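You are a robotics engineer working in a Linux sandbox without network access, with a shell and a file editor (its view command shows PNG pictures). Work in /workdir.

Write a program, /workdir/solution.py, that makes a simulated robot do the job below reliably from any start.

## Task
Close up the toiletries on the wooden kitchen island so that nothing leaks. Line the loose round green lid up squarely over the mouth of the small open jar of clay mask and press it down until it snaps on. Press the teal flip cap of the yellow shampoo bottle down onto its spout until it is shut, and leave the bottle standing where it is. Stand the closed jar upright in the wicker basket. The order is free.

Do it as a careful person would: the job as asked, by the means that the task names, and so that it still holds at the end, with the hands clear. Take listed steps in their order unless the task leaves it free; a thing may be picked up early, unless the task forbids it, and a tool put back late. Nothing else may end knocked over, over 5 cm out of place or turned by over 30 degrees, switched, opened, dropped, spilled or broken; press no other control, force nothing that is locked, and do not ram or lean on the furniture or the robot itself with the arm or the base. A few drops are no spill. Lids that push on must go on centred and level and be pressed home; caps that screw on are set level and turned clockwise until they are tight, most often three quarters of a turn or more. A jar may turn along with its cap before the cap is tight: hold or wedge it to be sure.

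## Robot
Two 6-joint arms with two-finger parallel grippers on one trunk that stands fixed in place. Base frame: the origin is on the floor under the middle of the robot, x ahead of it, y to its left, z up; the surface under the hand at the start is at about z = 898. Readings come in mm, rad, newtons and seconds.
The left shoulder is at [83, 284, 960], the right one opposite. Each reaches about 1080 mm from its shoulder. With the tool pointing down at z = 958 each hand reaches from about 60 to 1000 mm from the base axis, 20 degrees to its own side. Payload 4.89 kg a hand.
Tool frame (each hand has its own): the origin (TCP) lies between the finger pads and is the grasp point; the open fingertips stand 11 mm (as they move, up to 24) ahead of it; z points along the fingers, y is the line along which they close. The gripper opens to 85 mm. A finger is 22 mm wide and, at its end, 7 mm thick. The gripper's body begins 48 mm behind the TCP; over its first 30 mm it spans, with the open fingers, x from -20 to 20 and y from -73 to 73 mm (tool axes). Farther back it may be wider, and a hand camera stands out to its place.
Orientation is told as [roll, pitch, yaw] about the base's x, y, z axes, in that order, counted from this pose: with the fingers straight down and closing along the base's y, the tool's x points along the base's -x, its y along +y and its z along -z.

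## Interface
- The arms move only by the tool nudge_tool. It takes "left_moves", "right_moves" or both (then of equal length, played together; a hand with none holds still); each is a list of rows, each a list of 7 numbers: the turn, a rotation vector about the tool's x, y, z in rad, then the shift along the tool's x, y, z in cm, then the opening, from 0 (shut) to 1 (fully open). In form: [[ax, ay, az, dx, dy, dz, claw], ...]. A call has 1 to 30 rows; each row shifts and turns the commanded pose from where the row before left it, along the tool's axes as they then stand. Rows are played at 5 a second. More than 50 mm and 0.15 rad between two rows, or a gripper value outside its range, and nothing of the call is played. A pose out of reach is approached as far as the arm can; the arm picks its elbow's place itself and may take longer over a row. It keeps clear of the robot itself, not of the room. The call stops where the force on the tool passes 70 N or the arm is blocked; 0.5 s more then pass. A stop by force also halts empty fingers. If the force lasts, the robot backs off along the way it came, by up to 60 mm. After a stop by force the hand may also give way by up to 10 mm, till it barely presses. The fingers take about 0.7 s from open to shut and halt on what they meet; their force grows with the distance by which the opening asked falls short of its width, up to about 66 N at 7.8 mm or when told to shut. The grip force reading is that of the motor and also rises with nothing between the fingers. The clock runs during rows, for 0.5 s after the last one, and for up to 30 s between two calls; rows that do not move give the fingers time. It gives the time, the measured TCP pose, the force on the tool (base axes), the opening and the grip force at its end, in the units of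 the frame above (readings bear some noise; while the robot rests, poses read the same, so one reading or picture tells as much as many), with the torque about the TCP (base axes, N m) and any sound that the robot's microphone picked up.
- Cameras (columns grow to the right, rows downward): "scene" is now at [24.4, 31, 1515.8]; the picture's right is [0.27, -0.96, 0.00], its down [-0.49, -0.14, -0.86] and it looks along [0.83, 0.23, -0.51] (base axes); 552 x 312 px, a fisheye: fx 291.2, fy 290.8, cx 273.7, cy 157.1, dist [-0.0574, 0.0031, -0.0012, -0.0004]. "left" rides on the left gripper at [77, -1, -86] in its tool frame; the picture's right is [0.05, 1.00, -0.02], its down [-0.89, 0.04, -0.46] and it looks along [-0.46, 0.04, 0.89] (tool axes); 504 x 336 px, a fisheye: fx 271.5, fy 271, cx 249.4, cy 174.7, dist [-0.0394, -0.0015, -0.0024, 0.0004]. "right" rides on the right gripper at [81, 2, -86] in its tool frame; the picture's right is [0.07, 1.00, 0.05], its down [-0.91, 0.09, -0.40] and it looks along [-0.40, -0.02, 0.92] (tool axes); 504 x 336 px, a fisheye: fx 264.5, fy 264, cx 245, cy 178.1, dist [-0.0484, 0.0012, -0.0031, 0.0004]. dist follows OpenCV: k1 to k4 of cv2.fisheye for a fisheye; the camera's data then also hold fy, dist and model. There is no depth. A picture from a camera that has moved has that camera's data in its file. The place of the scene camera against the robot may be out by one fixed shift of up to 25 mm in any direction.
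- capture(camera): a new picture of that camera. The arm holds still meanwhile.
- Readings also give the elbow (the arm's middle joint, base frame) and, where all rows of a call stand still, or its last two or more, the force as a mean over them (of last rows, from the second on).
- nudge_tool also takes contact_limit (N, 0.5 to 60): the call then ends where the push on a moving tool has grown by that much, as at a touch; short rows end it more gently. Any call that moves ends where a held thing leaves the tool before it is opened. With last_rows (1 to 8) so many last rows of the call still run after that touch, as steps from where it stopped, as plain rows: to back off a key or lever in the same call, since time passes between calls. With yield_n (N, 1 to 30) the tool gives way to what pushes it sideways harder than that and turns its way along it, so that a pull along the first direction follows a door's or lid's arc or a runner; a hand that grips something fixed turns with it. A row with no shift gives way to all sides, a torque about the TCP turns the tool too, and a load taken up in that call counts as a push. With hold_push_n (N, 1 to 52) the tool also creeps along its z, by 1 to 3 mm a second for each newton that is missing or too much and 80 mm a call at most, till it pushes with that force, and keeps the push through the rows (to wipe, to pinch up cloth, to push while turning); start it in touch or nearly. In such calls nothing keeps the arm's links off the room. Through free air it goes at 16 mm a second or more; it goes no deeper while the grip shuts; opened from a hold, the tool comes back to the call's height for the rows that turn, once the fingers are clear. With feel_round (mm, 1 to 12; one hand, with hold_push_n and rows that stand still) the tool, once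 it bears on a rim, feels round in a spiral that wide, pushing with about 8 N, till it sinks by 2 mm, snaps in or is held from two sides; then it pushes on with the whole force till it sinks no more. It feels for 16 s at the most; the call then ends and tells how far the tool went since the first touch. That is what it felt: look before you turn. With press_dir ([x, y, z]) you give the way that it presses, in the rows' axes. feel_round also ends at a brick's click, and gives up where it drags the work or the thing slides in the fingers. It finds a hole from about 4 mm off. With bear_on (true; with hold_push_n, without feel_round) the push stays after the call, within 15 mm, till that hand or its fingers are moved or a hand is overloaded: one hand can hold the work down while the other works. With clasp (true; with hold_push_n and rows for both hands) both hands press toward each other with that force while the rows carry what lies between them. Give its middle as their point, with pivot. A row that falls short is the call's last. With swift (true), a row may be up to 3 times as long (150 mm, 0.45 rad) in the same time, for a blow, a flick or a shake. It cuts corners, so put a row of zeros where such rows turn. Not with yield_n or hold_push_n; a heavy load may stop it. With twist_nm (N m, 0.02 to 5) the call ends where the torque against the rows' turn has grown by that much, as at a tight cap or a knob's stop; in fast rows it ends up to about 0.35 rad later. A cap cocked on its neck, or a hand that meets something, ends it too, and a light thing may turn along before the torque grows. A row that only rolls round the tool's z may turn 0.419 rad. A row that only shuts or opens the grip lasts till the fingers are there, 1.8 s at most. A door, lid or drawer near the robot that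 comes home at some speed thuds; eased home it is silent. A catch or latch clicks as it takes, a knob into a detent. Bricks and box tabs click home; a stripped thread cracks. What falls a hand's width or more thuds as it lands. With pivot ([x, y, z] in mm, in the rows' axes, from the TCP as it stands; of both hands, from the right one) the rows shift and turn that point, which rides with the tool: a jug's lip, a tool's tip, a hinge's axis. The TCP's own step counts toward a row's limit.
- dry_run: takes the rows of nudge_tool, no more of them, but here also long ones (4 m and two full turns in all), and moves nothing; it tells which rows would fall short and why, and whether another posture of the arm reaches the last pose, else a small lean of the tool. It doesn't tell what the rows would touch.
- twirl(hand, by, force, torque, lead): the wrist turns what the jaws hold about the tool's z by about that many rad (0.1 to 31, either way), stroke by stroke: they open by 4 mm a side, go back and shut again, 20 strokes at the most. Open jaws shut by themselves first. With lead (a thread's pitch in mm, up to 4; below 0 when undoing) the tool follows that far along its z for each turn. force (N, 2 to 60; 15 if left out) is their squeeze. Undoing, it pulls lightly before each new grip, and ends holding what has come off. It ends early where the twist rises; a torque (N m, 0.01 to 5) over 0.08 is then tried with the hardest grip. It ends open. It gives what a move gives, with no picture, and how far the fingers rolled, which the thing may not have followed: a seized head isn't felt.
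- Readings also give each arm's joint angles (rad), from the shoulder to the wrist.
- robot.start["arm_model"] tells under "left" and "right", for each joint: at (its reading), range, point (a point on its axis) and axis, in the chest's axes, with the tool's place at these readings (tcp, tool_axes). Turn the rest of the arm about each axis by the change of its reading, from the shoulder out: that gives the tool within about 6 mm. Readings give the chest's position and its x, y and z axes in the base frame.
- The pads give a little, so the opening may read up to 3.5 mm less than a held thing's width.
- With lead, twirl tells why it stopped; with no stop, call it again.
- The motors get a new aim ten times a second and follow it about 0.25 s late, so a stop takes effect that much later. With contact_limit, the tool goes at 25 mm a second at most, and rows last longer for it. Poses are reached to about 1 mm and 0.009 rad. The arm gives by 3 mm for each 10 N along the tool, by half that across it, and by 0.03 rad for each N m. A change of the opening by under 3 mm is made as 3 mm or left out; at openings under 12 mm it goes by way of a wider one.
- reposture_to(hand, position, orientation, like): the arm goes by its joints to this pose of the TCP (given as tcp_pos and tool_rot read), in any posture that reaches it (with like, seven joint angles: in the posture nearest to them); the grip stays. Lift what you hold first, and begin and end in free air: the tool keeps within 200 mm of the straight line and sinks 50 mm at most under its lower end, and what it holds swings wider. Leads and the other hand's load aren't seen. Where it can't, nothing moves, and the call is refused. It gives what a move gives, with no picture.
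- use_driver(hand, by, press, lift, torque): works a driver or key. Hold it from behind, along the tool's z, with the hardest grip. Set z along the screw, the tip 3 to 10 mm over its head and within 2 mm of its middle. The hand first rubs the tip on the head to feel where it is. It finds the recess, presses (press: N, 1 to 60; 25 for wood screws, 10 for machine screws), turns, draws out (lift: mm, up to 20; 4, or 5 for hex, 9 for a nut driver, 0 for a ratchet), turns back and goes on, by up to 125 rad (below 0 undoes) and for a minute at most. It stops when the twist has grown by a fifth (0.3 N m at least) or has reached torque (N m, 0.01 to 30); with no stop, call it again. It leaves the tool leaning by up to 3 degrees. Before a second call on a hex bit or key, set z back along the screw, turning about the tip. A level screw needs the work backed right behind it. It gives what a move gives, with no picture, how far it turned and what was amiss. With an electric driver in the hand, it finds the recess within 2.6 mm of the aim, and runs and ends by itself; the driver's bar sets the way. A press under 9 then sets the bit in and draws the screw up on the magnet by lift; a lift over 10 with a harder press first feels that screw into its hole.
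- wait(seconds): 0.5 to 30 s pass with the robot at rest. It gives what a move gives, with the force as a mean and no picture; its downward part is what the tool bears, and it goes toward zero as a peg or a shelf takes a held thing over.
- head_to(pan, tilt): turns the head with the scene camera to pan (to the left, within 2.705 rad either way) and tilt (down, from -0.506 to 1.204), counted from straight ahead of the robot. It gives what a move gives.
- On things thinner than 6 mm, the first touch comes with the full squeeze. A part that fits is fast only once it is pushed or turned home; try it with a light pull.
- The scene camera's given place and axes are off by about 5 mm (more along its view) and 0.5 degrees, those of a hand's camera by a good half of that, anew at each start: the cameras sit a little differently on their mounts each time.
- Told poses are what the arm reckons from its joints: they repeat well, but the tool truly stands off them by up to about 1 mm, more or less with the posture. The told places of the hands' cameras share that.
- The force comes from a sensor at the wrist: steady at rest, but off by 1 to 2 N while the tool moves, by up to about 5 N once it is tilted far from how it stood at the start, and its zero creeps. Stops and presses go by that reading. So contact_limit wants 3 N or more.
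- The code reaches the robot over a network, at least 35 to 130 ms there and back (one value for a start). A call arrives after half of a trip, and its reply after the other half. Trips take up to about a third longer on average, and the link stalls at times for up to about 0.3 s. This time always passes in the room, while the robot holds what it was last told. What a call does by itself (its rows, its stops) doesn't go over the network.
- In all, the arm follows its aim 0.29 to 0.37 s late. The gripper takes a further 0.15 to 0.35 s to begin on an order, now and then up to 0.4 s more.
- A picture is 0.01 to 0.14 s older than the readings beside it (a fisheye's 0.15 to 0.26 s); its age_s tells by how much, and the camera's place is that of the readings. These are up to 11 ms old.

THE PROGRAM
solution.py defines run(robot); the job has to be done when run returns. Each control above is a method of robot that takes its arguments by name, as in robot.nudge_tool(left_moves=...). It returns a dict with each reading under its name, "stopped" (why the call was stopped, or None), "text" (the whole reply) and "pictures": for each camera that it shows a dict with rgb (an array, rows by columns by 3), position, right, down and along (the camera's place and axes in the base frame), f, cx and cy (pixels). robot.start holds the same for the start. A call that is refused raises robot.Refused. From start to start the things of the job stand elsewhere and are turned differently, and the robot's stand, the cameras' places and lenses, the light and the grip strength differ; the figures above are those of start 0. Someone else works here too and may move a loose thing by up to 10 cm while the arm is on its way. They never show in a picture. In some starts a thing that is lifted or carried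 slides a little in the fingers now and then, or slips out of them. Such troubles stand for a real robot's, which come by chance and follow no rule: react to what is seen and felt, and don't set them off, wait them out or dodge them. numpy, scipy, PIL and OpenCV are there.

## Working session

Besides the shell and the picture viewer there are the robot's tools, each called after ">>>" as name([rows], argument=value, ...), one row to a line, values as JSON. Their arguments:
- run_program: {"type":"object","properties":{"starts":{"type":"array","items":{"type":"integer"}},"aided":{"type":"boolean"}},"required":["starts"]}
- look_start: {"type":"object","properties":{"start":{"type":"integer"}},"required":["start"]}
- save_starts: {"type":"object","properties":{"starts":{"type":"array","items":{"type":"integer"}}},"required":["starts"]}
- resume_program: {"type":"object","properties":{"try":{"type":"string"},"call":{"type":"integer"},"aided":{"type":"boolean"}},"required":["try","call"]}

Start 0 reads:
clock: 0.0
left_tcp_pos: [339.8, 330.6, 1349.8]
left_tool_rot: [0.0, 0.0, 0.0]
left_force: [0.0, 0.0, 0.0]
left_ft_torque: [0.0, 0.0, 0.0]
left_grip_width: 85.2
left_grasp_force: 0.1
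left_joint angles: [-0.166, -0.367, 0.0, 1.295, 0.929, 1.571, -0.166]
left_elbow: [-89.1, 388.1, 1357.0]
right_tcp_pos: [386.8, 26.5, 1244.5]
right_tool_rot: [0.0, 0.0, 0.0]
right_force: [0.0, 0.0, 0.0]
right_ft_torque: [0.0, 0.0, 0.0]
right_grip_width: 85.2
right_grasp_force: 0.0
right_joint angles: [0.695, 0.141, 0.0, 1.157, 1.297, 1.571, 0.695]
right_elbow: [101.1, -375.9, 1380.9]
chest position: [0.1, -0.2, 960.0]
chest axes: [[1.0, -0.0003, 0.0], [0.0003, 1.0, 0.0], [0.0, 0.0, 1.0]]
head pan, tilt: [0.274, 0.538]
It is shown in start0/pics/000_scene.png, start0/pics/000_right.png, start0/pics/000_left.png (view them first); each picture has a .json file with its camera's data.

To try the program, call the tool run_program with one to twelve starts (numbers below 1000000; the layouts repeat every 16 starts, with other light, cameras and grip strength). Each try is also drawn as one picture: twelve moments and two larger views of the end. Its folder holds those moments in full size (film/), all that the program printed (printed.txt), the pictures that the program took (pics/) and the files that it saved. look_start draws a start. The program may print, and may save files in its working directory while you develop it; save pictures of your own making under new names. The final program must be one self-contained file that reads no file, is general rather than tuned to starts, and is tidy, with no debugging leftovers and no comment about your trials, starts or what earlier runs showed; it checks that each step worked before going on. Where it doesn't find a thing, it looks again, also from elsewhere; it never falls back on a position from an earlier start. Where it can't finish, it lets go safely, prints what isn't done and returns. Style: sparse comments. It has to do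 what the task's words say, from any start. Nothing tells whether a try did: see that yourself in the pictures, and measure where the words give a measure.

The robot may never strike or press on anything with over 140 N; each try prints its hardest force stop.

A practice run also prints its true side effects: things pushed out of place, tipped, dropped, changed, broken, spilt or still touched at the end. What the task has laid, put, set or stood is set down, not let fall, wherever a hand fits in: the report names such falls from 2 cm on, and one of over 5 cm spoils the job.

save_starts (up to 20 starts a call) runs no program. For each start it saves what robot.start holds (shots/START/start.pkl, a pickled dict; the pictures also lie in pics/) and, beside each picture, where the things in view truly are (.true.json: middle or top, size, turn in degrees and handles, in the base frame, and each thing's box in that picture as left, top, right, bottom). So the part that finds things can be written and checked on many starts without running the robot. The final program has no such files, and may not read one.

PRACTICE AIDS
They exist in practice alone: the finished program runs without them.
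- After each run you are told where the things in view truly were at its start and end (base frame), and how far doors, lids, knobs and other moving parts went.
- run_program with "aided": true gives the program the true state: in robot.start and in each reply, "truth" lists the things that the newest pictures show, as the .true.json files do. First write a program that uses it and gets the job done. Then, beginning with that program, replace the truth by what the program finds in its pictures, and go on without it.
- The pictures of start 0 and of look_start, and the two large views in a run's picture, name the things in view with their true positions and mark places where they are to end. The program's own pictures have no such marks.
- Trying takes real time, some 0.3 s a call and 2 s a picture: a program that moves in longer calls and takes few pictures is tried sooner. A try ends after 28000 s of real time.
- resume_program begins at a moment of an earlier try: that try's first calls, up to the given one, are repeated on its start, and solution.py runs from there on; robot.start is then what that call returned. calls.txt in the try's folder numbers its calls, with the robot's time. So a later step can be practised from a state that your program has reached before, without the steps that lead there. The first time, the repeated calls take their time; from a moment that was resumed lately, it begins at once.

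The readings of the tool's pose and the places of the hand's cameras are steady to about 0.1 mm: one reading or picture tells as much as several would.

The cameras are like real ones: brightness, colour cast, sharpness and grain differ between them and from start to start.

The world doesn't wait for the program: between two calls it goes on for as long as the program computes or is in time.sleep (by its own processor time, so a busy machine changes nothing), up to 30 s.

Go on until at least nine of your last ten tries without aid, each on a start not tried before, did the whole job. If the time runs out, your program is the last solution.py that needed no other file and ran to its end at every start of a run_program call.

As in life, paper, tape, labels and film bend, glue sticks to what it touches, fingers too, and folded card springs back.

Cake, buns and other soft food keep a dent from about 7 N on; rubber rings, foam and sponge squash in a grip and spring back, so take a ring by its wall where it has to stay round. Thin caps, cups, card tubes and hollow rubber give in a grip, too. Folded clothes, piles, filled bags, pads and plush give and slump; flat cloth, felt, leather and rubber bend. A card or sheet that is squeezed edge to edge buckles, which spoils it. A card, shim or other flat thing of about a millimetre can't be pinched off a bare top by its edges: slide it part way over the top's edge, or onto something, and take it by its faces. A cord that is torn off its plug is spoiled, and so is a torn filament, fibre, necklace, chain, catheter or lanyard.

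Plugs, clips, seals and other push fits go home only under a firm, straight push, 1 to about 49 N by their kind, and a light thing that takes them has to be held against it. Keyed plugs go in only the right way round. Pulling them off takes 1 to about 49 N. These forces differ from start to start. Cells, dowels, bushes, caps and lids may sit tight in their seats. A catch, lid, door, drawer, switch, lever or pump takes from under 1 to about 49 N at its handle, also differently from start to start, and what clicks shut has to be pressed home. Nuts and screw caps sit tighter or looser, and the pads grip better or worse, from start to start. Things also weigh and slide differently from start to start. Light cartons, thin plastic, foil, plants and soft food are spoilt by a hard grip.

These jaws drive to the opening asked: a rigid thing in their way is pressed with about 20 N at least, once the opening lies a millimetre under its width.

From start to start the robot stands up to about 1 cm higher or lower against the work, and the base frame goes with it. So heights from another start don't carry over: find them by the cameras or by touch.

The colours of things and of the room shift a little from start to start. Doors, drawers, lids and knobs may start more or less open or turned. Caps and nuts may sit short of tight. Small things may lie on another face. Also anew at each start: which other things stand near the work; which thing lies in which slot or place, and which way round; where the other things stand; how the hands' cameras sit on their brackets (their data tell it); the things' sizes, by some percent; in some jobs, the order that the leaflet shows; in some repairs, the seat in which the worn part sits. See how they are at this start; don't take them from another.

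```bash
cd /workdir && ls -laR . | head -50 && cat start0/pics/*.json && nproc && python3 -c "import cv2, scipy, numpy; print(cv2.__version__, scipy.__version__, numpy.__version__)"
```

```text
.:
total 16
drwxr-xr-x  4 agent agent 4096 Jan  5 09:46 .
drwxr-xr-x 22 root  root  4096 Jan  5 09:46 ..
drwxr-xr-x  2 agent agent 4096 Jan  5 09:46 pics
drwxr-xr-x  3 agent agent 4096 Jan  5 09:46 start0

./pics:
total 8
drwxr-xr-x 2 agent agent 4096 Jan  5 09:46 .
drwxr-xr-x 4 agent agent 4096 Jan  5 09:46 ..

./start0:
total 12
drwxr-xr-x 3 agent agent 4096 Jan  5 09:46 .
drwxr-xr-x 4 agent agent 4096 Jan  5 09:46 ..
drwxr-xr-x 2 agent agent 4096 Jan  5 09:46 pics

./start0/pics:
total 860
drwxr-xr-x 2 agent agent   4096 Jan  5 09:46 .
drwxr-xr-x 3 agent agent   4096 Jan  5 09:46 ..
-rw-r--r-- 1 agent agent    274 Jan  1  1970 000_left.json
-rw-r--r-- 1 agent agent 264983 Jan  1  1970 000_left.png
-rw-r--r-- 1 agent agent    274 Jan  1  1970 000_right.json
-rw-r--r-- 1 agent agent 282483 Jan  1  1970 000_right.png
-rw-r--r-- 1 agent agent    271 Jan  1  1970 000_scene.json
-rw-r--r-- 1 agent agent 307429 Jan  1  1970 000_scene.png
{"position": [263.6, 330.2, 1435.6], "right": [-0.0469, 0.9987, 0.0156], "down": [0.8879, 0.0345, 0.4588], "along": [0.4577, 0.0353, -0.8884], "f": 271.5, "cx": 249.4, "cy": 174.7, "fy": 271.0, "dist": [-0.0394, -0.0015, -0.0024, 0.0004], "model": "fisheye", "age_s": 0.219}{"position": [305.2, 27.7, 1329.9], "right": [-0.0737, 0.9961, -0.0494], "down": [0.9125, 0.0873, 0.3996], "along": [0.4024, -0.0155, -0.9153], "f": 264.5, "cx": 245.0, "cy": 178.1, "fy": 264.0, "dist": [-0.0484, 0.0012, -0.0031, 0.0004], "model": "fisheye", "age_s": 0.225}{"position": [24.4, 31.0, 1515.8], "right": [0.2699, -0.9629, 0.0], "down": [-0.4927, -0.1381, -0.8592], "along":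 [0.8273, 0.2319, -0.5117], "f": 291.2, "cx": 273.7, "cy": 157.1, "fy": 290.8, "dist": [-0.0574, 0.0031, -0.0012, -0.0004], "model": "fisheye", "age_s": 0.19}2
4.12.0 1.16.1 2.3.5
```

View /workdir/start0/pics/000_scene.png

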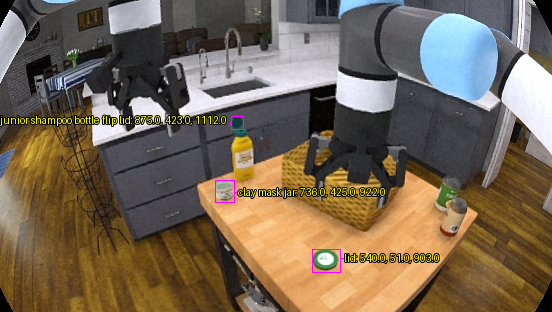

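View /workdir/start0/pics/000_right.png

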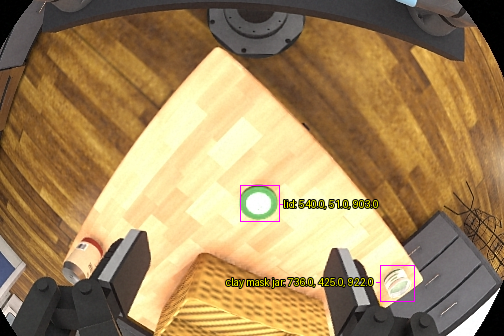

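View /workdir/start0/pics/000_left.png

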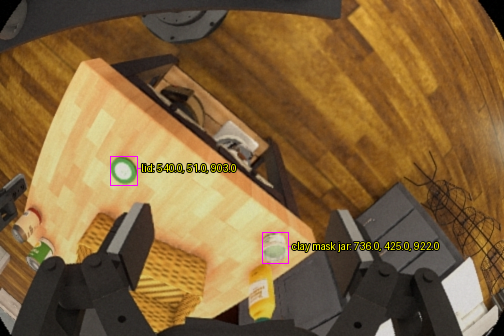

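>>> save_starts(starts=[0,1,2,3,4,5,6,7,8,9,10,11,12,13,14,15,16,17,18,19])

```text
shots/0: start.pkl, pics/000_scene.true.json, pics/000_right.true.json, pics/000_left.true.json
shots/1: start.pkl, pics/000_scene.true.json, pics/000_right.true.json, pics/000_left.true.json
shots/2: start.pkl, pics/000_scene.true.json, pics/000_right.true.json, pics/000_left.true.json
shots/3: start.pkl, pics/000_scene.true.json, pics/000_right.true.json, pics/000_left.true.json
shots/4: start.pkl, pics/000_scene.true.json, pics/000_right.true.json, pics/000_left.true.json
shots/5: start.pkl, pics/000_scene.true.json, pics/000_right.true.json, pics/000_left.true.json
shots/6: start.pkl, pics/000_scene.true.json, pics/000_right.true.json, pics/000_left.true.json
shots/7: start.pkl, pics/000_scene.true.json, pics/000_right.true.json, pics/000_left.true.json
shots/8: start.pkl, pics/000_scene.true.json, pics/000_right.true.json, pics/000_left.true.json
shots/9: start.pkl, pics/000_scene.true.json, pics/000_right.true.json, pics/000_left.true.json
shots/10: start.pkl, pics/000_scene.true.json, pics/000_right.true.json, pics/000_left.true.json
shots/11: start.pkl, pics/000_scene.true.json, pics/000_right.true.json, pics/000_left.true.json
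shots/12: start.pkl, pics/000_scene.true.json, pics/000_right.true.json, pics/000_left.true.json
shots/13: start.pkl, pics/000_scene.true.json, pics/000_right.true.json, pics/000_left.true.json
shots/14: start.pkl, pics/000_scene.true.json, pics/000_right.true.json, pics/000_left.true.json
shots/15: start.pkl, pics/000_scene.true.json, pics/000_right.true.json, pics/000_left.true.json
shots/16: start.pkl, pics/000_scene.true.json, pics/000_right.true.json, pics/000_left.true.json
shots/17: start.pkl, pics/000_scene.true.json, pics/000_right.true.json, pics/000_left.true.json
shots/18: start.pkl, pics/000_scene.true.json, pics/000_right.true.json, pics/000_left.true.json
shots/19: start.pkl, pics/000_scene.true.json, pics/000_right.true.json, pics/000_left.true.json
```

```bash
cd /workdir && ls shots/0 shots/0/pics && cat shots/0/pics/*.true.json && python3 -c "
import pickle
s=pickle.load(open('shots/0/start.pkl','rb'))
for k,v in s.items():
    if k=='pictures':
        for c,p in v.items(): print(c,{a:(b.shape if a=='rgb' else b) for a,b in p.items()})
    else: print(k,':',v)
"
```

```text
shots/0:
pics
start.pkl

shots/0/pics:
000_left.json
000_left.png
000_left.true.json
000_right.json
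000_right.png
000_right.true.json
000_scene.json
000_scene.png
000_scene.true.json
{"time_s": 0.0, "things": [{"name": "clay mask jar", "centre": [736.0, 425.0, 922.0], "size": [64.0, 64.0, 49.0], "yaw": -27.0, "tilt": 0, "foot_top_z": [898.0, 947.0], "box": [262, 232, 288, 263]}, {"name": "junior shampoo bottle flip lid", "centre": [875.0, 423.0, 1112.0], "handles": [[878.0, 426.0, 1134.0]], "moves": "turns", "axis": [-0.77, 0.64, 0.0], "pivot": [868.0, 414.0, 1094.0], "now": 110.0, "shut_open": [0.0, 150.0]}, {"name": "lid", "centre": [540.0, 51.0, 903.0], "size": [72.0, 72.0, 10.0], "yaw": -35.0, "tilt": 0, "foot_top_z": [898.0, 907.0], "box": [110, 156, 137, 185]}]}{"time_s": 0.0, "things": [{"name": "clay mask jar", "centre": [736.0, 425.0, 922.0], "size": [64.0, 64.0, 49.0], "yaw": -27.0, "tilt": 0, "foot_top_z": [898.0, 947.0], "box": [380, 265, 414, 301]}, {"name": "junior shampoo bottle flip lid", "centre": [875.0, 423.0, 1112.0], "handles": [[878.0, 426.0, 1134.0]], "moves": "turns", "axis": [-0.77, 0.64, 0.0], "pivot": [868.0, 414.0, 1094.0], "now": 110.0, "shut_open": [0.0, 150.0]}, {"name": "lid", "centre": [540.0, 51.0, 903.0], "size": [72.0, 72.0, 10.0], "yaw": -35.0, "tilt": 0, "foot_top_z": [898.0, 907.0], "box": [240, 185, 279, 221]}]}{"time_s": 0.0, "things": [{"name": "clay mask jar", "centre": [736.0, 425.0, 922.0], "size": [64.0, 64.0, 49.0], "yaw": -27.0, "tilt": 0, "foot_top_z": [898.0, 947.0], "box": [215, 180, 234, 202]}, {"name": "junior shampoo bottle flip lid", "centre": [875.0, 423.0, 1112.0], "handles": [[878.0, 426.0, 1134.0]], "moves": "turns", "axis": [-0.77, 0.64, 0.0], "pivot": [868.0, 414.0, 1094.0], "now": 110.0, "shut_open": [0.0, 150.0], "box": [231, 116, 243, 129]}, {"name": "lid", "centre": [540.0, 51.0, 903.0], "size": [72.0, 72.0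, 10.0], "yaw": -35.0, "tilt": 0, "foot_top_z": [898.0, 907.0], "box": [312, 249, 340, 272]}]}stopped : None
text : clock: 0.0
left_tcp_pos: [339.8, 330.6, 1349.8]
left_tool_rot: [0.0, 0.0, 0.0]
left_force: [0.0, 0.0, 0.0]
left_ft_torque: [0.0, 0.0, 0.0]
left_grip_width: 85.2
left_grasp_force: 0.1
left_joint angles: [-0.166, -0.367, 0.0, 1.295, 0.929, 1.571, -0.166]
left_elbow: [-89.1, 388.1, 1357.0]
right_tcp_pos: [386.8, 26.5, 1244.5]
right_tool_rot: [0.0, 0.0, 0.0]
right_force: [0.0, 0.0, 0.0]
right_ft_torque: [0.0, 0.0, 0.0]
right_grip_width: 85.2
right_grasp_force: 0.0
right_joint angles: [0.695, 0.141, 0.0, 1.157, 1.297, 1.571, 0.695]
right_elbow: [101.1, -375.9, 1380.9]
chest position: [0.1, -0.2, 960.0]
chest axes: [[1.0, -0.0003, 0.0], [0.0003, 1.0, 0.0], [0.0, 0.0, 1.0]]
head pan, tilt: [0.274, 0.538]
clock : 0.0
left_tcp_pos : [339.8, 330.6, 1349.8]
left_tool_rot : [0.0, 0.0, 0.0]
left_force : [0.0, 0.0, 0.0]
left_ft_torque : [0.0, 0.0, 0.0]
left_grip_width : 85.2
left_grasp_force : 0.1
left_joint angles : [-0.166, -0.367, 0.0, 1.295, 0.929, 1.571, -0.166]
left_elbow : [-89.1, 388.1, 1357.0]
right_tcp_pos : [386.8, 26.5, 1244.5]
right_tool_rot : [0.0, 0.0, 0.0]
right_force : [0.0, 0.0, 0.0]
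right_ft_torque : [0.0, 0.0, 0.0]
right_grip_width : 85.2
right_grasp_force : 0.0
right_joint angles : [0.695, 0.141, 0.0, 1.157, 1.297, 1.571, 0.695]
right_elbow : [101.1, -375.9, 1380.9]
chest position : [0.1, -0.2, 960.0]
chest axes : [[1.0, -0.0003, 0.0], [0.0003, 1.0, 0.0], [0.0, 0.0, 1.0]]
head pan, tilt : [0.274, 0.538]
scene {'position': array([  24.4,   31. , 1515.8]), 'right': array([ 0.2699, -0.9629,  0.    ]), 'down': array([-0.4927, -0.1381, -0.8592]), 'along': array([ 0.8273,  0.2319, -0.5117]), 'f': 291.2, 'cx': 273.7, 'cy': 157.1, 'fy': 290.8, 'dist': array([-0.0574,  0.0031, -0.0012, -0.0004]), 'model': 'fisheye', 'age_s': 0.19, 'rgb': (312, 552, 3)}
right {'position': array([ 305.2,   27.7, 1329.9]), 'right': array([-0.0737,  0.9961, -0.0494]), 'down': array([0.9125, 0.0873, 0.3996]), 'along': array([ 0.4024, -0.0155, -0.9153]), 'f': 264.5, 'cx': 245.0, 'cy': 178.1, 'fy': 264.0, 'dist': array([-0.0484,  0.0012, -0.0031,  0.0004]), 'model': 'fisheye', 'age_s': 0.225, 'rgb': (336, 504, 3)}
left {'position': array([ 263.6,  330.2, 1435.6]), 'right': array([-0.0469,  0.9987,  0.0156]), 'down': array([0.8879, 0.0345, 0.4588]), 'along': array([ 0.4577,  0.0353, -0.8884]), 'f': 271.5, 'cx': 249.4, 'cy': 174.7, 'fy': 271.0, 'dist': array([-0.0394, -0.0015, -0.0024,  0.0004]), 'model': 'fisheye', 'age_s': 0.219, 'rgb': (336, 504, 3)}
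arm_model : {'left': {'at': [-0.16581, -0.36704, 0.0, 1.29451, 0.92782, 1.57045, -0.16528], 'range': [[-2.96706, 2.96706], [-1.65806, 1.95477], [0.0, 0.0], [0.03491, 2.86234], [-1.15192, 4.76475], [-2.96706, 2.96706], [-3.05433, 3.05433]], 'point': [[60.0, 420.0, 0.0], [82.8, 283.9, 0.0], [82.8, 283.9, 0.0], [-89.3, 387.9, 396.7], [220.1, 439.7, 631.8], [241.0, 314.4, 631.8], [339.7, 330.9, 531.9]], 'axis': [[0.0, 0.0, -1.0], [-0.165, 0.9863, 0.0], [0.0, 0.0, 0.0], [-0.165, 0.9863, 0.0], [0.165, -0.9863, 0.0], [0.9863, 0.165, 0.0004], [-0.0004, 0.0002, 1.0]], 'slides': [False, False, False, False, False, False, False], 'tcp': [339.8, 330.9, 389.8], 'tool_axes': [[-1.0, -0.0004, -0.0004], [-0.0004, 1.0, -0.0002], [0.0004, -0.0002, -1.0]]}, 'right': {'at': [0.69464, 0.14085, 0.0, 1.15628, 1.29678, 1.5708, 0.69499], 'range': [[-2.96706, 2.96706], [-1.65806, 1.95477], [0.0, 0.0], [0.03491, 2.86234], [-1.15192, 4.76475], [-2.96706, 2.96706], [-3.05433, 3.05433]], 'point': [[60.0, -420.0, 0.0], [-28.3, -314.0, 0.0], [-28.3, -314.0, 0.0], [101.4, -376.4, 420.8], [391.3, -134.8, 526.7], [310.0, -37.2, 526.7], [386.8, 26.7, 426.6]], 'axis': [[0.0, 0.0, 1.0], [-0.6401, 0.7683, 0.0], [0.0, 0.0, 0.0], [-0.6401, 0.7683, 0.0], [0.6401, -0.7683, 0.0], [-0.7683, -0.6401, 0.0005], [-0.0004, -0.0003, -1.0]], 'slides': [False, False, False, False, False, False, False], 'tcp': [386.8, 26.7, 284.6], 'tool_axes': [[-1.0, 0.0004, 0.0004], [0.0004, 1.0, -0.0003], [-0.0004, -0.0003, -1.0]]}}
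```

```bash
cd /workdir && cat > /tmp/ls.py <<'E'
import pickle,json,sys
import numpy as np
from PIL import Image
ids=[int(a) for a in sys.argv[1:]]
for i in ids:
    s=pickle.load(open(f'shots/{i}/start.pkl','rb'))
    th={}
    for c in ['scene','left','right']:
        for t in json.load(open(f'shots/{i}/pics/000_{c}.true.json'))['things']:
            th.setdefault(t['name'],t).setdefault('cams',[])
            if 'box' in t: th[t['name']]['cams'].append(c[0])
    print(i,s['left_tcp_pos'],s['left_tool_rot'],s['right_tcp_pos'],s['right_tool_rot'],s['head pan, tilt'])
    for n,t in th.items():
        print('   ',{k:v for k,v in t.items() if k not in('box','moves','shut_open')})
E
python3 /tmp/ls.py $(seq 0 19)
python3 - <<'E'
from PIL import Image
for k in range(2):
    im=Image.new('RGB',(552*3,312*3))
    for j in range(9):
        im.paste(Image.open(f'/workdir/shots/{k*9+j}/pics/000_scene.png'),(552*(j%3),312*(j//3)))
    im.save(f'/tmp/m{k}.png')
E
```

```text
0 [339.8, 330.6, 1349.8] [0.0, 0.0, 0.0] [386.8, 26.5, 1244.5] [0.0, 0.0, 0.0] [0.274, 0.538]
    {'name': 'clay mask jar', 'centre': [736.0, 425.0, 922.0], 'size': [64.0, 64.0, 49.0], 'yaw': -27.0, 'tilt': 0, 'foot_top_z': [898.0, 947.0], 'cams': ['s', 'l', 'r']}
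    {'name': 'junior shampoo bottle flip lid', 'centre': [875.0, 423.0, 1112.0], 'handles': [[878.0, 426.0, 1134.0]], 'axis': [-0.77, 0.64, 0.0], 'pivot': [868.0, 414.0, 1094.0], 'now': 110.0, 'cams': ['s']}
    {'name': 'lid', 'centre': [540.0, 51.0, 903.0], 'size': [72.0, 72.0, 10.0], 'yaw': -35.0, 'tilt': 0, 'foot_top_z': [898.0, 907.0], 'cams': ['s', 'l', 'r']}
1 [384.0, 57.1, 1253.5] [0.0, 0.0, 0.0] [339.2, -188.9, 1305.9] [0.0, 0.0, -0.001] [0.105, 0.771]
    {'name': 'clay mask jar', 'centre': [581.0, -213.0, 931.0], 'size': [64.0, 64.0, 49.0], 'yaw': 61.0, 'tilt': 0, 'foot_top_z': [907.0, 956.0], 'cams': ['s', 'l', 'r']}
    {'name': 'junior shampoo bottle flip lid', 'centre': [910.0, 16.0, 1116.0], 'handles': [[918.0, 24.0, 1135.0]], 'axis': [-0.68, 0.73, 0.0], 'pivot': [898.0, 5.0, 1102.0], 'now': 129.9, 'cams': ['r']}
    {'name': 'cart basket', 'top': [842.0, -405.0, 912.0], 'size': [277.0, 334.0], 'yaw': -148.0, 'cams': []}
    {'name': 'lid', 'centre': [567.0, -104.0, 911.0], 'size': [72.0, 72.0, 10.0], 'yaw': -49.0, 'tilt': 0, 'foot_top_z': [907.0, 916.0], 'cams': ['s', 'l', 'r']}
2 [352.8, 161.6, 1280.8] [0.0, 0.0, 0.0] [373.1, -106.9, 1303.8] [0.003, 0.0, 0.0] [-0.159, 0.955]
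    {'name': 'clay mask jar', 'centre': [720.0, 40.0, 932.0], 'size': [64.0, 64.0, 49.0], 'yaw': 52.0, 'tilt': 0, 'foot_top_z': [907.0, 956.0], 'cams': ['s', 'l', 'r']}
    {'name': 'junior shampoo bottle flip lid', 'centre': [965.0, 238.0, 1122.0], 'handles': [[967.0, 240.0, 1144.0]], 'axis': [-0.64, 0.77, 0.0], 'pivot': [958.0, 232.0, 1103.0], 'now': 106.6, 'cams': ['s']}
    {'name': 'cart basket', 'top': [930.0, -261.0, 913.0], 'size': [281.0, 340.0], 'yaw': -142.0, 'cams': []}
    {'name': 'lid', 'centre': [584.0, -41.0, 912.0], 'size': [72.0, 72.0, 10.0], 'yaw': -46.0, 'tilt': 0, 'foot_top_z': [907.0, 917.0], 'cams': ['s', 'l', 'r']}
3 [334.5, 196.2, 1324.4] [0.003, 0.0, -0.004] [377.9, -88.6, 1241.5] [0.0, 0.0, 0.0] [-0.026, 0.621]
    {'name': 'clay mask jar', 'centre': [815.0, 282.0, 919.0], 'size': [64.0, 64.0, 49.0], 'yaw': 177.0, 'tilt': 0, 'foot_top_z': [895.0, 944.0], 'cams': ['s', 'l', 'r']}
    {'name': 'junior shampoo bottle flip lid', 'centre': [968.0, 288.0, 1104.0], 'handles': [[976.0, 295.0, 1123.0]], 'axis': [-0.67, 0.74, 0.0], 'pivot': [956.0, 276.0, 1090.0], 'now': 129.7, 'cams': ['s', 'r']}
    {'name': 'lid', 'centre': [570.0, -45.0, 899.0], 'size': [72.0, 72.0, 10.0], 'yaw': -47.0, 'tilt': 0, 'foot_top_z': [895.0, 904.0], 'cams': ['s', 'l', 'r']}
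4 [377.2, 90.0, 1239.7] [0.002, 0.0, 0.0] [351.6, -163.9, 1334.3] [0.0, 0.0, 0.0] [-0.379, 0.689]
    {'name': 'clay mask jar', 'centre': [653.0, -119.0, 917.0], 'size': [64.0, 64.0, 49.0], 'yaw': -74.0, 'tilt': 0, 'foot_top_z': [893.0, 942.0], 'cams': ['s', 'l', 'r']}
    {'name': 'junior shampoo bottle flip lid', 'centre': [856.0, 63.0, 1101.0], 'handles': [[865.0, 71.0, 1121.0]], 'axis': [-0.65, 0.76, 0.0], 'pivot': [843.0, 52.0, 1088.0], 'now': 131.2, 'cams': ['s', 'r']}
    {'name': 'cart basket', 'top': [912.0, -259.0, 899.0], 'size': [286.0, 345.0], 'yaw': 120.0, 'cams': []}
    {'name': 'spaghetti box', 'centre': [676.0, 113.0, 1023.0], 'size': [70.0, 35.0, 260.0], 'yaw': -115.0, 'tilt': 0, 'foot_top_z': [893.0, 1153.0], 'cams': ['s', 'l', 'r']}
    {'name': 'lid', 'centre': [530.0, -87.0, 897.0], 'size': [72.0, 72.0, 10.0], 'yaw': -46.0, 'tilt': 0, 'foot_top_z': [893.0, 902.0], 'cams': ['s', 'l', 'r']}
5 [448.6, 155.8, 1243.7] [0.0, 0.002, 0.003] [372.5, -107.4, 1244.5] [0.0, -0.002, 0.0] [-0.424, 1.012]
    {'name': 'clay mask jar', 'centre': [710.0, 116.0, 921.0], 'size': [64.0, 64.0, 49.0], 'yaw': 6.0, 'tilt': 0, 'foot_top_z': [897.0, 946.0], 'cams': ['s', 'l', 'r']}
    {'name': 'junior shampoo bottle flip lid', 'centre': [912.0, 59.0, 1101.0], 'handles': [[924.0, 70.0, 1116.0]], 'axis': [-0.68, 0.74, 0.0], 'pivot': [897.0, 46.0, 1093.0], 'now': 146.3, 'cams': ['s']}
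    {'name': 'cart basket', 'top': [802.0, -231.0, 903.0], 'size': [280.0, 339.0], 'yaw': -141.0, 'cams': []}
    {'name': 'lid', 'centre': [558.0, -60.0, 902.0], 'size': [72.0, 72.0, 10.0], 'yaw': -45.0, 'tilt': 0, 'foot_top_z': [897.0, 906.0], 'cams': ['s', 'l', 'r']}
6 [322.8, 347.5, 1325.6] [0.002, 0.0, 0.002] [385.4, -42.3, 1238.4] [0.0, 0.0, 0.002] [0.316, 0.606]
    {'name': 'clay mask jar', 'centre': [585.0, 203.0, 916.0], 'size': [64.0, 64.0, 49.0], 'yaw': 109.0, 'tilt': 0, 'foot_top_z': [892.0, 941.0], 'cams': ['s', 'l', 'r']}
    {'name': 'junior shampoo bottle flip lid', 'centre': [726.0, 396.0, 1095.0], 'handles': [[737.0, 409.0, 1110.0]], 'axis': [-0.79, 0.62, 0.0], 'pivot': [714.0, 380.0, 1088.0], 'now': 148.3, 'cams': ['s', 'l', 'r']}
    {'name': 'lid', 'centre': [580.0, 83.0, 897.0], 'size': [72.0, 72.0, 10.0], 'yaw': -33.0, 'tilt': 0, 'foot_top_z': [892.0, 901.0], 'cams': ['s', 'l', 'r']}
7 [411.2, 236.7, 1287.9] [-0.002, 0.0, 0.0] [365.0, -131.2, 1310.9] [0.0, -0.002, 0.002] [-0.328, 0.988]
    {'name': 'clay mask jar', 'centre': [838.0, 124.0, 934.0], 'size': [64.0, 64.0, 49.0], 'yaw': 86.0, 'tilt': 0, 'foot_top_z': [909.0, 959.0], 'cams': ['s', 'l', 'r']}
    {'name': 'junior shampoo bottle flip lid', 'centre': [924.0, 222.0, 1113.0], 'handles': [[937.0, 232.0, 1128.0]], 'axis': [-0.65, 0.76, 0.0], 'pivot': [909.0, 209.0, 1105.0], 'now': 148.0, 'cams': ['s', 'r']}
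    {'name': 'lid', 'centre': [532.0, -78.0, 914.0], 'size': [72.0, 72.0, 10.0], 'yaw': -45.0, 'tilt': 0, 'foot_top_z': [909.0, 919.0], 'cams': ['s', 'l', 'r']}
8 [385.2, 48.7, 1246.4] [0.002, 0.0, -0.002] [469.9, -372.5, 1247.1] [0.0, 0.0, 0.0] [-0.393, 0.405]
    {'name': 'clay mask jar', 'centre': [681.0, -222.0, 924.0], 'size': [64.0, 64.0, 49.0], 'yaw': 177.0, 'tilt': 0, 'foot_top_z': [900.0, 949.0], 'cams': ['s', 'l', 'r']}
    {'name': 'junior shampoo bottle flip lid', 'centre': [875.0, -32.0, 1108.0], 'handles': [[884.0, -24.0, 1127.0]], 'axis': [-0.62, 0.79, 0.0], 'pivot': [861.0, -42.0, 1095.0], 'now': 132.7, 'cams': ['s']}
    {'name': 'cart basket', 'top': [866.0, -376.0, 905.0], 'size': [278.0, 336.0], 'yaw': -48.0, 'cams': []}
    {'name': 'lid', 'centre': [535.0, -172.0, 904.0], 'size': [72.0, 72.0, 10.0], 'yaw': -52.0, 'tilt': 0, 'foot_top_z': [900.0, 909.0], 'cams': ['s', 'l', 'r']}
9 [358.2, 151.1, 1283.3] [0.002, 0.0, 0.0] [433.5, -192.3, 1254.5] [0.0, 0.0, 0.0] [-0.166, 0.403]
    {'name': 'clay mask jar', 'centre': [685.0, 128.0, 932.0], 'size': [64.0, 64.0, 49.0], 'yaw': -59.0, 'tilt': 0, 'foot_top_z': [907.0, 956.0], 'cams': ['s', 'l', 'r']}
    {'name': 'junior shampoo bottle flip lid', 'centre': [894.0, 74.0, 1118.0], 'handles': [[901.0, 80.0, 1139.0]], 'axis': [-0.7, 0.71, 0.0], 'pivot': [884.0, 63.0, 1103.0], 'now': 124.3, 'cams': ['s', 'l']}
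    {'name': 'lid', 'centre': [559.0, -67.0, 912.0], 'size': [72.0, 72.0, 10.0], 'yaw': -42.0, 'tilt': 0, 'foot_top_z': [907.0, 917.0], 'cams': ['s', 'l', 'r']}
    {'name': 'chili can', 'centre': [676.0, -64.0, 962.0], 'size': [75.0, 75.0, 110.0], 'yaw': 45.0, 'tilt': 0, 'foot_top_z': [907.0, 1017.0], 'cams': ['s', 'l', 'r']}
10 [375.2, 101.2, 1243.6] [0.0, 0.0, 0.002] [415.8, -228.6, 1268.1] [0.002, 0.0, 0.0] [-0.003, 0.623]
    {'name': 'clay mask jar', 'centre': [624.0, -181.0, 921.0], 'size': [64.0, 64.0, 49.0], 'yaw': 176.0, 'tilt': 0, 'foot_top_z': [897.0, 946.0], 'cams': ['s', 'l', 'r']}
    {'name': 'junior shampoo bottle flip lid', 'centre': [947.0, 61.0, 1112.0], 'handles': [[948.0, 62.0, 1134.0]], 'axis': [-0.66, 0.75, 0.0], 'pivot': [941.0, 55.0, 1092.0], 'now': 103.3, 'cams': ['s']}
    {'name': 'cart basket', 'top': [1020.0, -274.0, 902.0], 'size': [280.0, 338.0], 'yaw': 49.0, 'cams': []}
    {'name': 'lid', 'centre': [602.0, -45.0, 901.0], 'size': [72.0, 72.0, 10.0], 'yaw': -54.0, 'tilt': 0, 'foot_top_z': [897.0, 906.0], 'cams': ['s', 'l', 'r']}
11 [369.6, 421.5, 1300.3] [0.0, 0.0, 0.0] [387.2, 24.2, 1240.2] [0.002, -0.002, 0.0] [0.396, 1.042]
    {'name': 'clay mask jar', 'centre': [535.0, 273.0, 917.0], 'size': [64.0, 64.0, 49.0], 'yaw': 82.0, 'tilt': 0, 'foot_top_z': [892.0, 941.0], 'cams': ['s', 'l', 'r']}
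    {'name': 'junior shampoo bottle flip lid', 'centre': [680.0, 413.0, 1101.0], 'handles': [[687.0, 423.0, 1120.0]], 'axis': [-0.79, 0.62, 0.0], 'pivot': [669.0, 400.0, 1088.0], 'now': 131.4, 'cams': ['s', 'l', 'r']}
    {'name': 'cart basket', 'top': [767.0, -72.0, 898.0], 'size': [288.0, 348.0], 'yaw': 76.0, 'cams': []}
    {'name': 'lid', 'centre': [544.0, 86.0, 897.0], 'size': [72.0, 72.0, 10.0], 'yaw': -33.0, 'tilt': 0, 'foot_top_z': [892.0, 902.0], 'cams': ['s', 'l', 'r']}
    {'name': 'junior shampoo bottle', 'centre': [656.0, 384.0, 990.0], 'size': [76.0, 44.0, 195.0], 'yaw': -38.0, 'tilt': 0, 'foot_top_z': [892.0, 1087.0], 'cams': ['s', 'l', 'r']}
12 [391.7, 268.2, 1287.9] [0.0, 0.0, -0.002] [381.6, -71.1, 1250.0] [-0.002, 0.0, -0.002] [0.466, 0.703]
    {'name': 'clay mask jar', 'centre': [600.0, 63.0, 928.0], 'size': [64.0, 64.0, 49.0], 'yaw': -166.0, 'tilt': 0, 'foot_top_z': [903.0, 952.0], 'cams': ['s', 'l', 'r']}
    {'name': 'junior shampoo bottle flip lid', 'centre': [787.0, 264.0, 1118.0], 'handles': [[789.0, 265.0, 1140.0]], 'axis': [-0.75, 0.66, 0.0], 'pivot': [781.0, 256.0, 1099.0], 'now': 105.8, 'cams': ['s', 'l', 'r']}
    {'name': 'lid', 'centre': [523.0, -13.0, 908.0], 'size': [72.0, 72.0, 10.0], 'yaw': -40.0, 'tilt': 0, 'foot_top_z': [903.0, 912.0], 'cams': ['s', 'l', 'r']}
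    {'name': 'brown sugar canister', 'centre': [655.0, -216.0, 988.0], 'size': [104.0, 104.0, 170.0], 'yaw': -86.0, 'tilt': 0, 'foot_top_z': [903.0, 1073.0], 'cams': ['s', 'l', 'r']}
    {'name': 'mug', 'centre': [641.0, 218.0, 950.0], 'size': [117.0, 80.0, 95.0], 'yaw': -68.0, 'tilt': 0, 'foot_top_z': [903.0, 998.0], 'cams': ['s', 'l', 'r']}
13 [365.3, 130.2, 1291.2] [0.0, 0.0, 0.0] [353.7, -159.8, 1298.0] [0.002, -0.002, 0.0] [-0.211, 0.517]
    {'name': 'clay mask jar', 'centre': [723.0, -13.0, 925.0], 'size': [64.0, 64.0, 49.0], 'yaw': -12.0, 'tilt': 0, 'foot_top_z': [900.0, 950.0], 'cams': ['s', 'l', 'r']}
    {'name': 'junior shampoo bottle flip lid', 'centre': [982.0, -46.0, 1107.0], 'handles': [[993.0, -37.0, 1124.0]], 'axis': [-0.62, 0.78, 0.0], 'pivot': [968.0, -57.0, 1096.0], 'now': 139.2, 'cams': ['s']}
    {'name': 'pineapple can', 'centre': [621.0, -246.0, 955.0], 'size': [75.0, 75.0, 110.0], 'yaw': 84.0, 'tilt': 0, 'foot_top_z': [900.0, 1010.0], 'cams': ['s', 'l', 'r']}
14 [418.8, 371.9, 1280.7] [0.001, -0.002, 0.0] [384.9, -51.8, 1290.9] [0.0, 0.0, -0.002] [0.298, 0.216]
    {'name': 'clay mask jar', 'centre': [670.0, 180.0, 931.0], 'size': [64.0, 64.0, 49.0], 'yaw': -163.0, 'tilt': 0, 'foot_top_z': [906.0, 955.0], 'cams': ['s', 'l', 'r']}
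    {'name': 'junior shampoo bottle flip lid', 'centre': [930.0, 346.0, 1121.0], 'handles': [[931.0, 347.0, 1144.0]], 'axis': [-0.76, 0.65, 0.0], 'pivot': [924.0, 339.0, 1102.0], 'now': 104.9, 'cams': ['s', 'r']}
    {'name': 'cart basket', 'top': [991.0, -124.0, 912.0], 'size': [282.0, 341.0], 'yaw': 47.0, 'cams': []}
    {'name': 'lid', 'centre': [584.0, -3.0, 911.0], 'size': [72.0, 72.0, 10.0], 'yaw': -41.0, 'tilt': 0, 'foot_top_z': [906.0, 916.0], 'cams': ['s', 'l', 'r']}
15 [406.7, 243.7, 1279.6] [0.0, 0.0, 0.0] [379.4, -79.4, 1254.8] [0.002, 0.0, -0.003] [-0.155, 0.543]
    {'name': 'clay mask jar', 'centre': [525.0, 93.0, 932.0], 'size': [64.0, 64.0, 49.0], 'yaw': 58.0, 'tilt': 0, 'foot_top_z': [907.0, 956.0], 'cams': ['s', 'l', 'r']}
    {'name': 'junior shampoo bottle flip lid', 'centre': [782.0, 293.0, 1113.0], 'handles': [[791.0, 304.0, 1131.0]], 'axis': [-0.75, 0.66, 0.0], 'pivot': [770.0, 279.0, 1103.0], 'now': 138.9, 'cams': ['s', 'l']}
    {'name': 'lid', 'centre': [590.0, -14.0, 912.0], 'size': [72.0, 72.0, 10.0], 'yaw': -44.0, 'tilt': 0, 'foot_top_z': [907.0, 916.0], 'cams': ['s', 'l', 'r']}
    {'name': 'junior shampoo bottle', 'centre': [756.0, 264.0, 1004.0], 'size': [76.0, 44.0, 195.0], 'yaw': -42.0, 'tilt': 0, 'foot_top_z': [907.0, 1102.0], 'cams': ['s', 'l', 'r']}
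16 [311.6, 357.7, 1350.9] [0.0, 0.0, 0.0] [387.8, 10.9, 1244.2] [0.0, 0.0, 0.001] [-0.066, 0.422]
    {'name': 'clay mask jar', 'centre': [735.0, 426.0, 922.0], 'size': [64.0, 64.0, 49.0], 'yaw': -27.0, 'tilt': 0, 'foot_top_z': [898.0, 947.0], 'cams': ['s', 'l', 'r']}
    {'name': 'junior shampoo bottle flip lid', 'centre': [875.0, 423.0, 1112.0], 'handles': [[878.0, 426.0, 1134.0]], 'axis': [-0.77, 0.64, 0.0], 'pivot': [868.0, 414.0, 1094.0], 'now': 110.0, 'cams': ['s', 'l', 'r']}
    {'name': 'lid', 'centre': [540.0, 51.0, 903.0], 'size': [72.0, 72.0, 10.0], 'yaw': -35.0, 'tilt': 0, 'foot_top_z': [898.0, 907.0], 'cams': ['s', 'l', 'r']}
17 [368.8, 122.5, 1253.2] [0.0, 0.002, 0.0] [482.6, -284.2, 1252.9] [0.002, 0.002, -0.003] [-0.07, 0.374]
    {'name': 'clay mask jar', 'centre': [581.0, -213.0, 931.0], 'size': [64.0, 64.0, 49.0], 'yaw': 61.0, 'tilt': 0, 'foot_top_z': [907.0, 956.0], 'cams': ['s', 'l', 'r']}
    {'name': 'junior shampoo bottle flip lid', 'centre': [910.0, 16.0, 1116.0], 'handles': [[918.0, 24.0, 1135.0]], 'axis': [-0.68, 0.73, 0.0], 'pivot': [898.0, 5.0, 1102.0], 'now': 129.9, 'cams': ['s', 'r']}
    {'name': 'cart basket', 'top': [842.0, -405.0, 912.0], 'size': [277.0, 334.0], 'yaw': -148.0, 'cams': []}
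    {'name': 'black beans can', 'centre': [689.0, -118.0, 962.0], 'size': [75.0, 75.0, 110.0], 'yaw': -48.0, 'tilt': 0, 'foot_top_z': [907.0, 1017.0], 'cams': ['s', 'r']}
    {'name': 'lid', 'centre': [567.0, -104.0, 911.0], 'size': [72.0, 72.0, 10.0], 'yaw': -49.0, 'tilt': 0, 'foot_top_z': [907.0, 916.0], 'cams': ['s', 'l', 'r']}
18 [420.6, 218.7, 1254.6] [0.0, 0.0, 0.002] [366.8, -128.1, 1254.1] [0.0, 0.0, 0.0] [0.262, 0.803]
    {'name': 'clay mask jar', 'centre': [720.0, 40.0, 932.0], 'size': [64.0, 64.0, 49.0], 'yaw': 52.0, 'tilt': 0, 'foot_top_z': [907.0, 956.0], 'cams': ['s', 'l', 'r']}
    {'name': 'junior shampoo bottle flip lid', 'centre': [965.0, 239.0, 1122.0], 'handles': [[967.0, 240.0, 1144.0]], 'axis': [-0.64, 0.77, 0.0], 'pivot': [958.0, 232.0, 1103.0], 'now': 106.6, 'cams': ['s', 'r']}
    {'name': 'cart basket', 'top': [930.0, -261.0, 913.0], 'size': [281.0, 340.0], 'yaw': -142.0, 'cams': []}
    {'name': 'lid', 'centre': [584.0, -41.0, 912.0], 'size': [72.0, 72.0, 10.0], 'yaw': -46.0, 'tilt': 0, 'foot_top_z': [907.0, 917.0], 'cams': ['s', 'l', 'r']}
19 [442.9, 342.6, 1286.2] [0.0, 0.0, 0.0] [380.2, -78.6, 1315.2] [0.0, 0.0, 0.0] [-0.033, 0.887]
    {'name': 'clay mask jar', 'centre': [815.0, 282.0, 919.0], 'size': [64.0, 64.0, 49.0], 'yaw': 177.0, 'tilt': 0, 'foot_top_z': [895.0, 944.0], 'cams': ['s', 'l']}
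    {'name': 'junior shampoo bottle flip lid', 'centre': [968.0, 288.0, 1104.0], 'handles': [[976.0, 295.0, 1123.0]], 'axis': [-0.67, 0.74, 0.0], 'pivot': [956.0, 276.0, 1090.0], 'now': 129.7, 'cams': ['s']}
    {'name': 'cart basket', 'top': [1006.0, -247.0, 900.0], 'size': [276.0, 334.0], 'yaw': -138.0, 'cams': []}
```

View /tmp/m0.png

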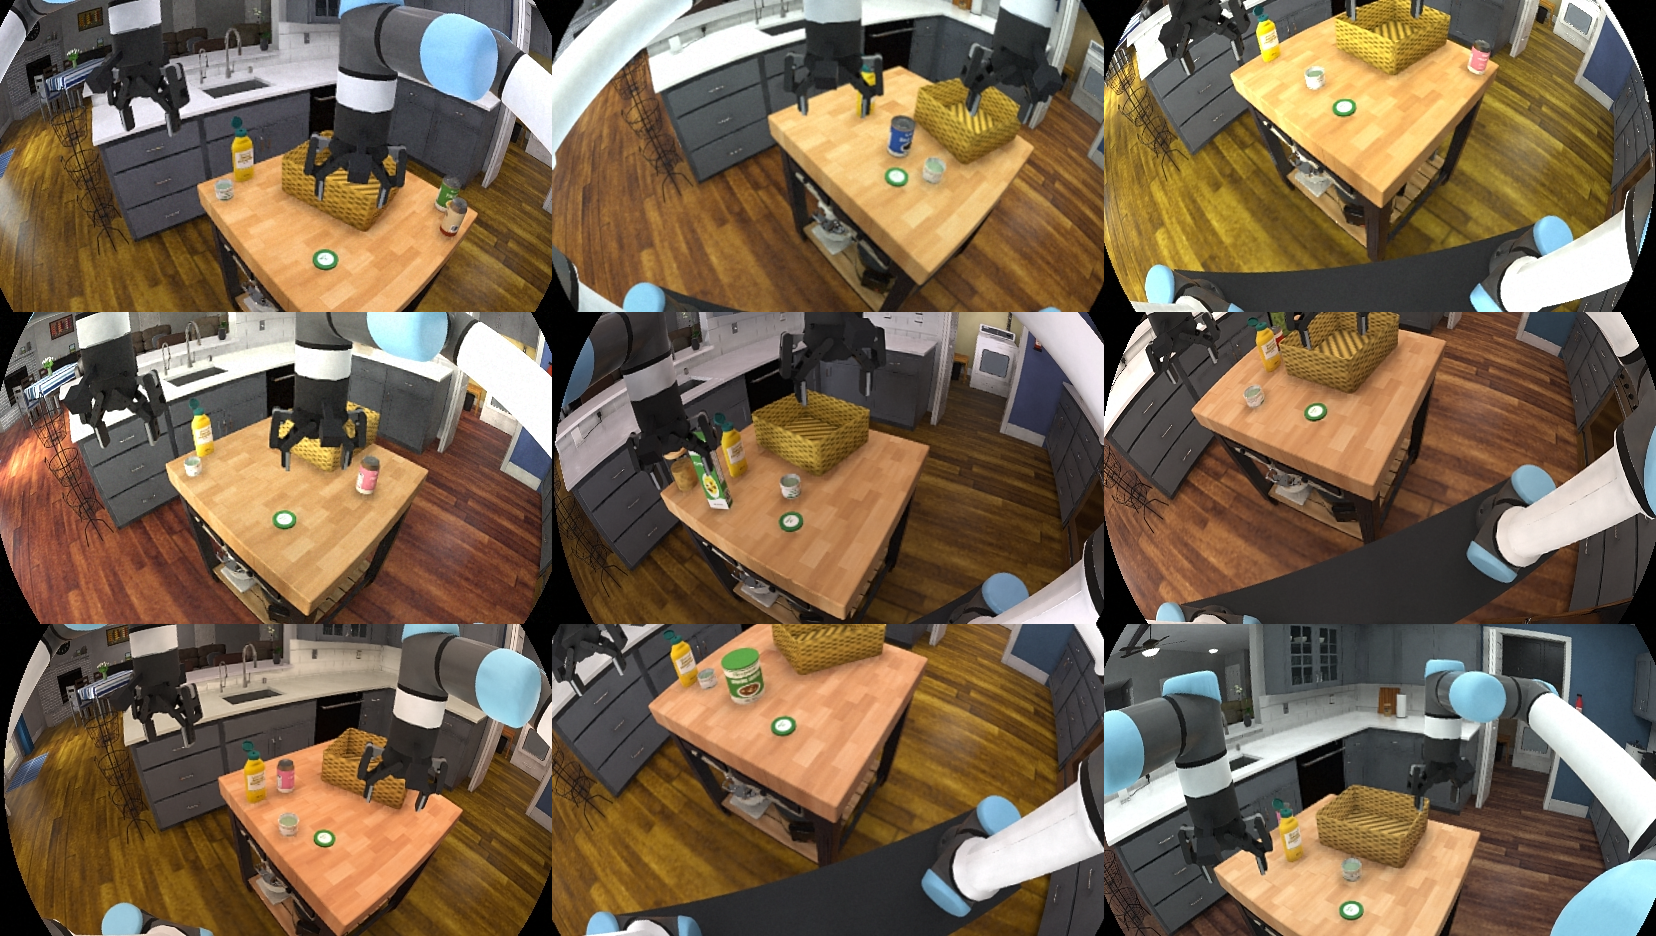

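View /tmp/m1.png

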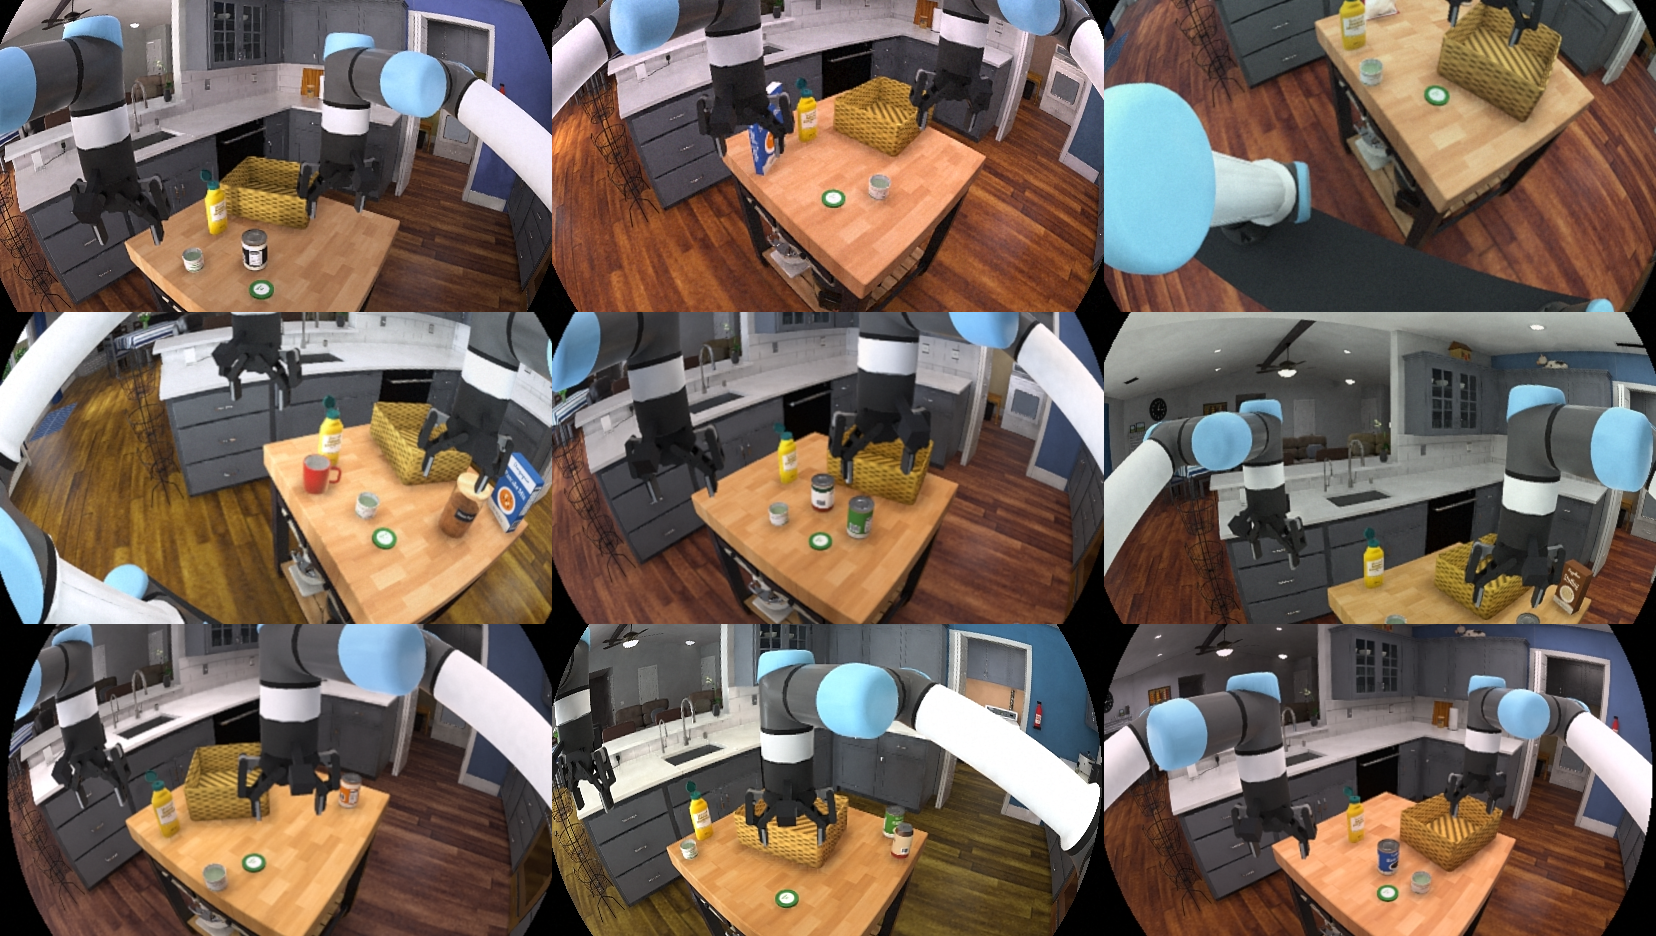

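>>> save_starts(starts=[100,101,102,103,104,105,106,107,108,109,110,111,112,113,114,115,5000,77777,123456,999001])

```text
shots/100: start.pkl, pics/000_scene.true.json, pics/000_right.true.json, pics/000_left.true.json
shots/101: start.pkl, pics/000_scene.true.json, pics/000_right.true.json, pics/000_left.true.json
shots/102: start.pkl, pics/000_scene.true.json, pics/000_right.true.json, pics/000_left.true.json
shots/103: start.pkl, pics/000_scene.true.json, pics/000_right.true.json, pics/000_left.true.json
shots/104: start.pkl, pics/000_scene.true.json, pics/000_right.true.json, pics/000_left.true.json
shots/105: start.pkl, pics/000_scene.true.json, pics/000_right.true.json, pics/000_left.true.json
shots/106: start.pkl, pics/000_scene.true.json, pics/000_right.true.json, pics/000_left.true.json
shots/107: start.pkl, pics/000_scene.true.json, pics/000_right.true.json, pics/000_left.true.json
shots/108: start.pkl, pics/000_scene.true.json, pics/000_right.true.json, pics/000_left.true.json
shots/109: start.pkl, pics/000_scene.true.json, pics/000_right.true.json, pics/000_left.true.json
shots/110: start.pkl, pics/000_scene.true.json, pics/000_right.true.json, pics/000_left.true.json
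shots/111: start.pkl, pics/000_scene.true.json, pics/000_right.true.json, pics/000_left.true.json
shots/112: start.pkl, pics/000_scene.true.json, pics/000_right.true.json, pics/000_left.true.json
shots/113: start.pkl, pics/000_scene.true.json, pics/000_right.true.json, pics/000_left.true.json
shots/114: start.pkl, pics/000_scene.true.json, pics/000_right.true.json, pics/000_left.true.json
shots/115: start.pkl, pics/000_scene.true.json, pics/000_right.true.json, pics/000_left.true.json
shots/5000: start.pkl, pics/000_scene.true.json, pics/000_right.true.json, pics/000_left.true.json
shots/77777: start.pkl, pics/000_scene.true.json, pics/000_right.true.json, pics/000_left.true.json
shots/123456: start.pkl, pics/000_scene.true.json, pics/000_right.true.json, pics/000_left.true.json
shots/999001: start.pkl, pics/000_scene.true.json, pics/000_right.true.json, pics/000_left.true.json
```

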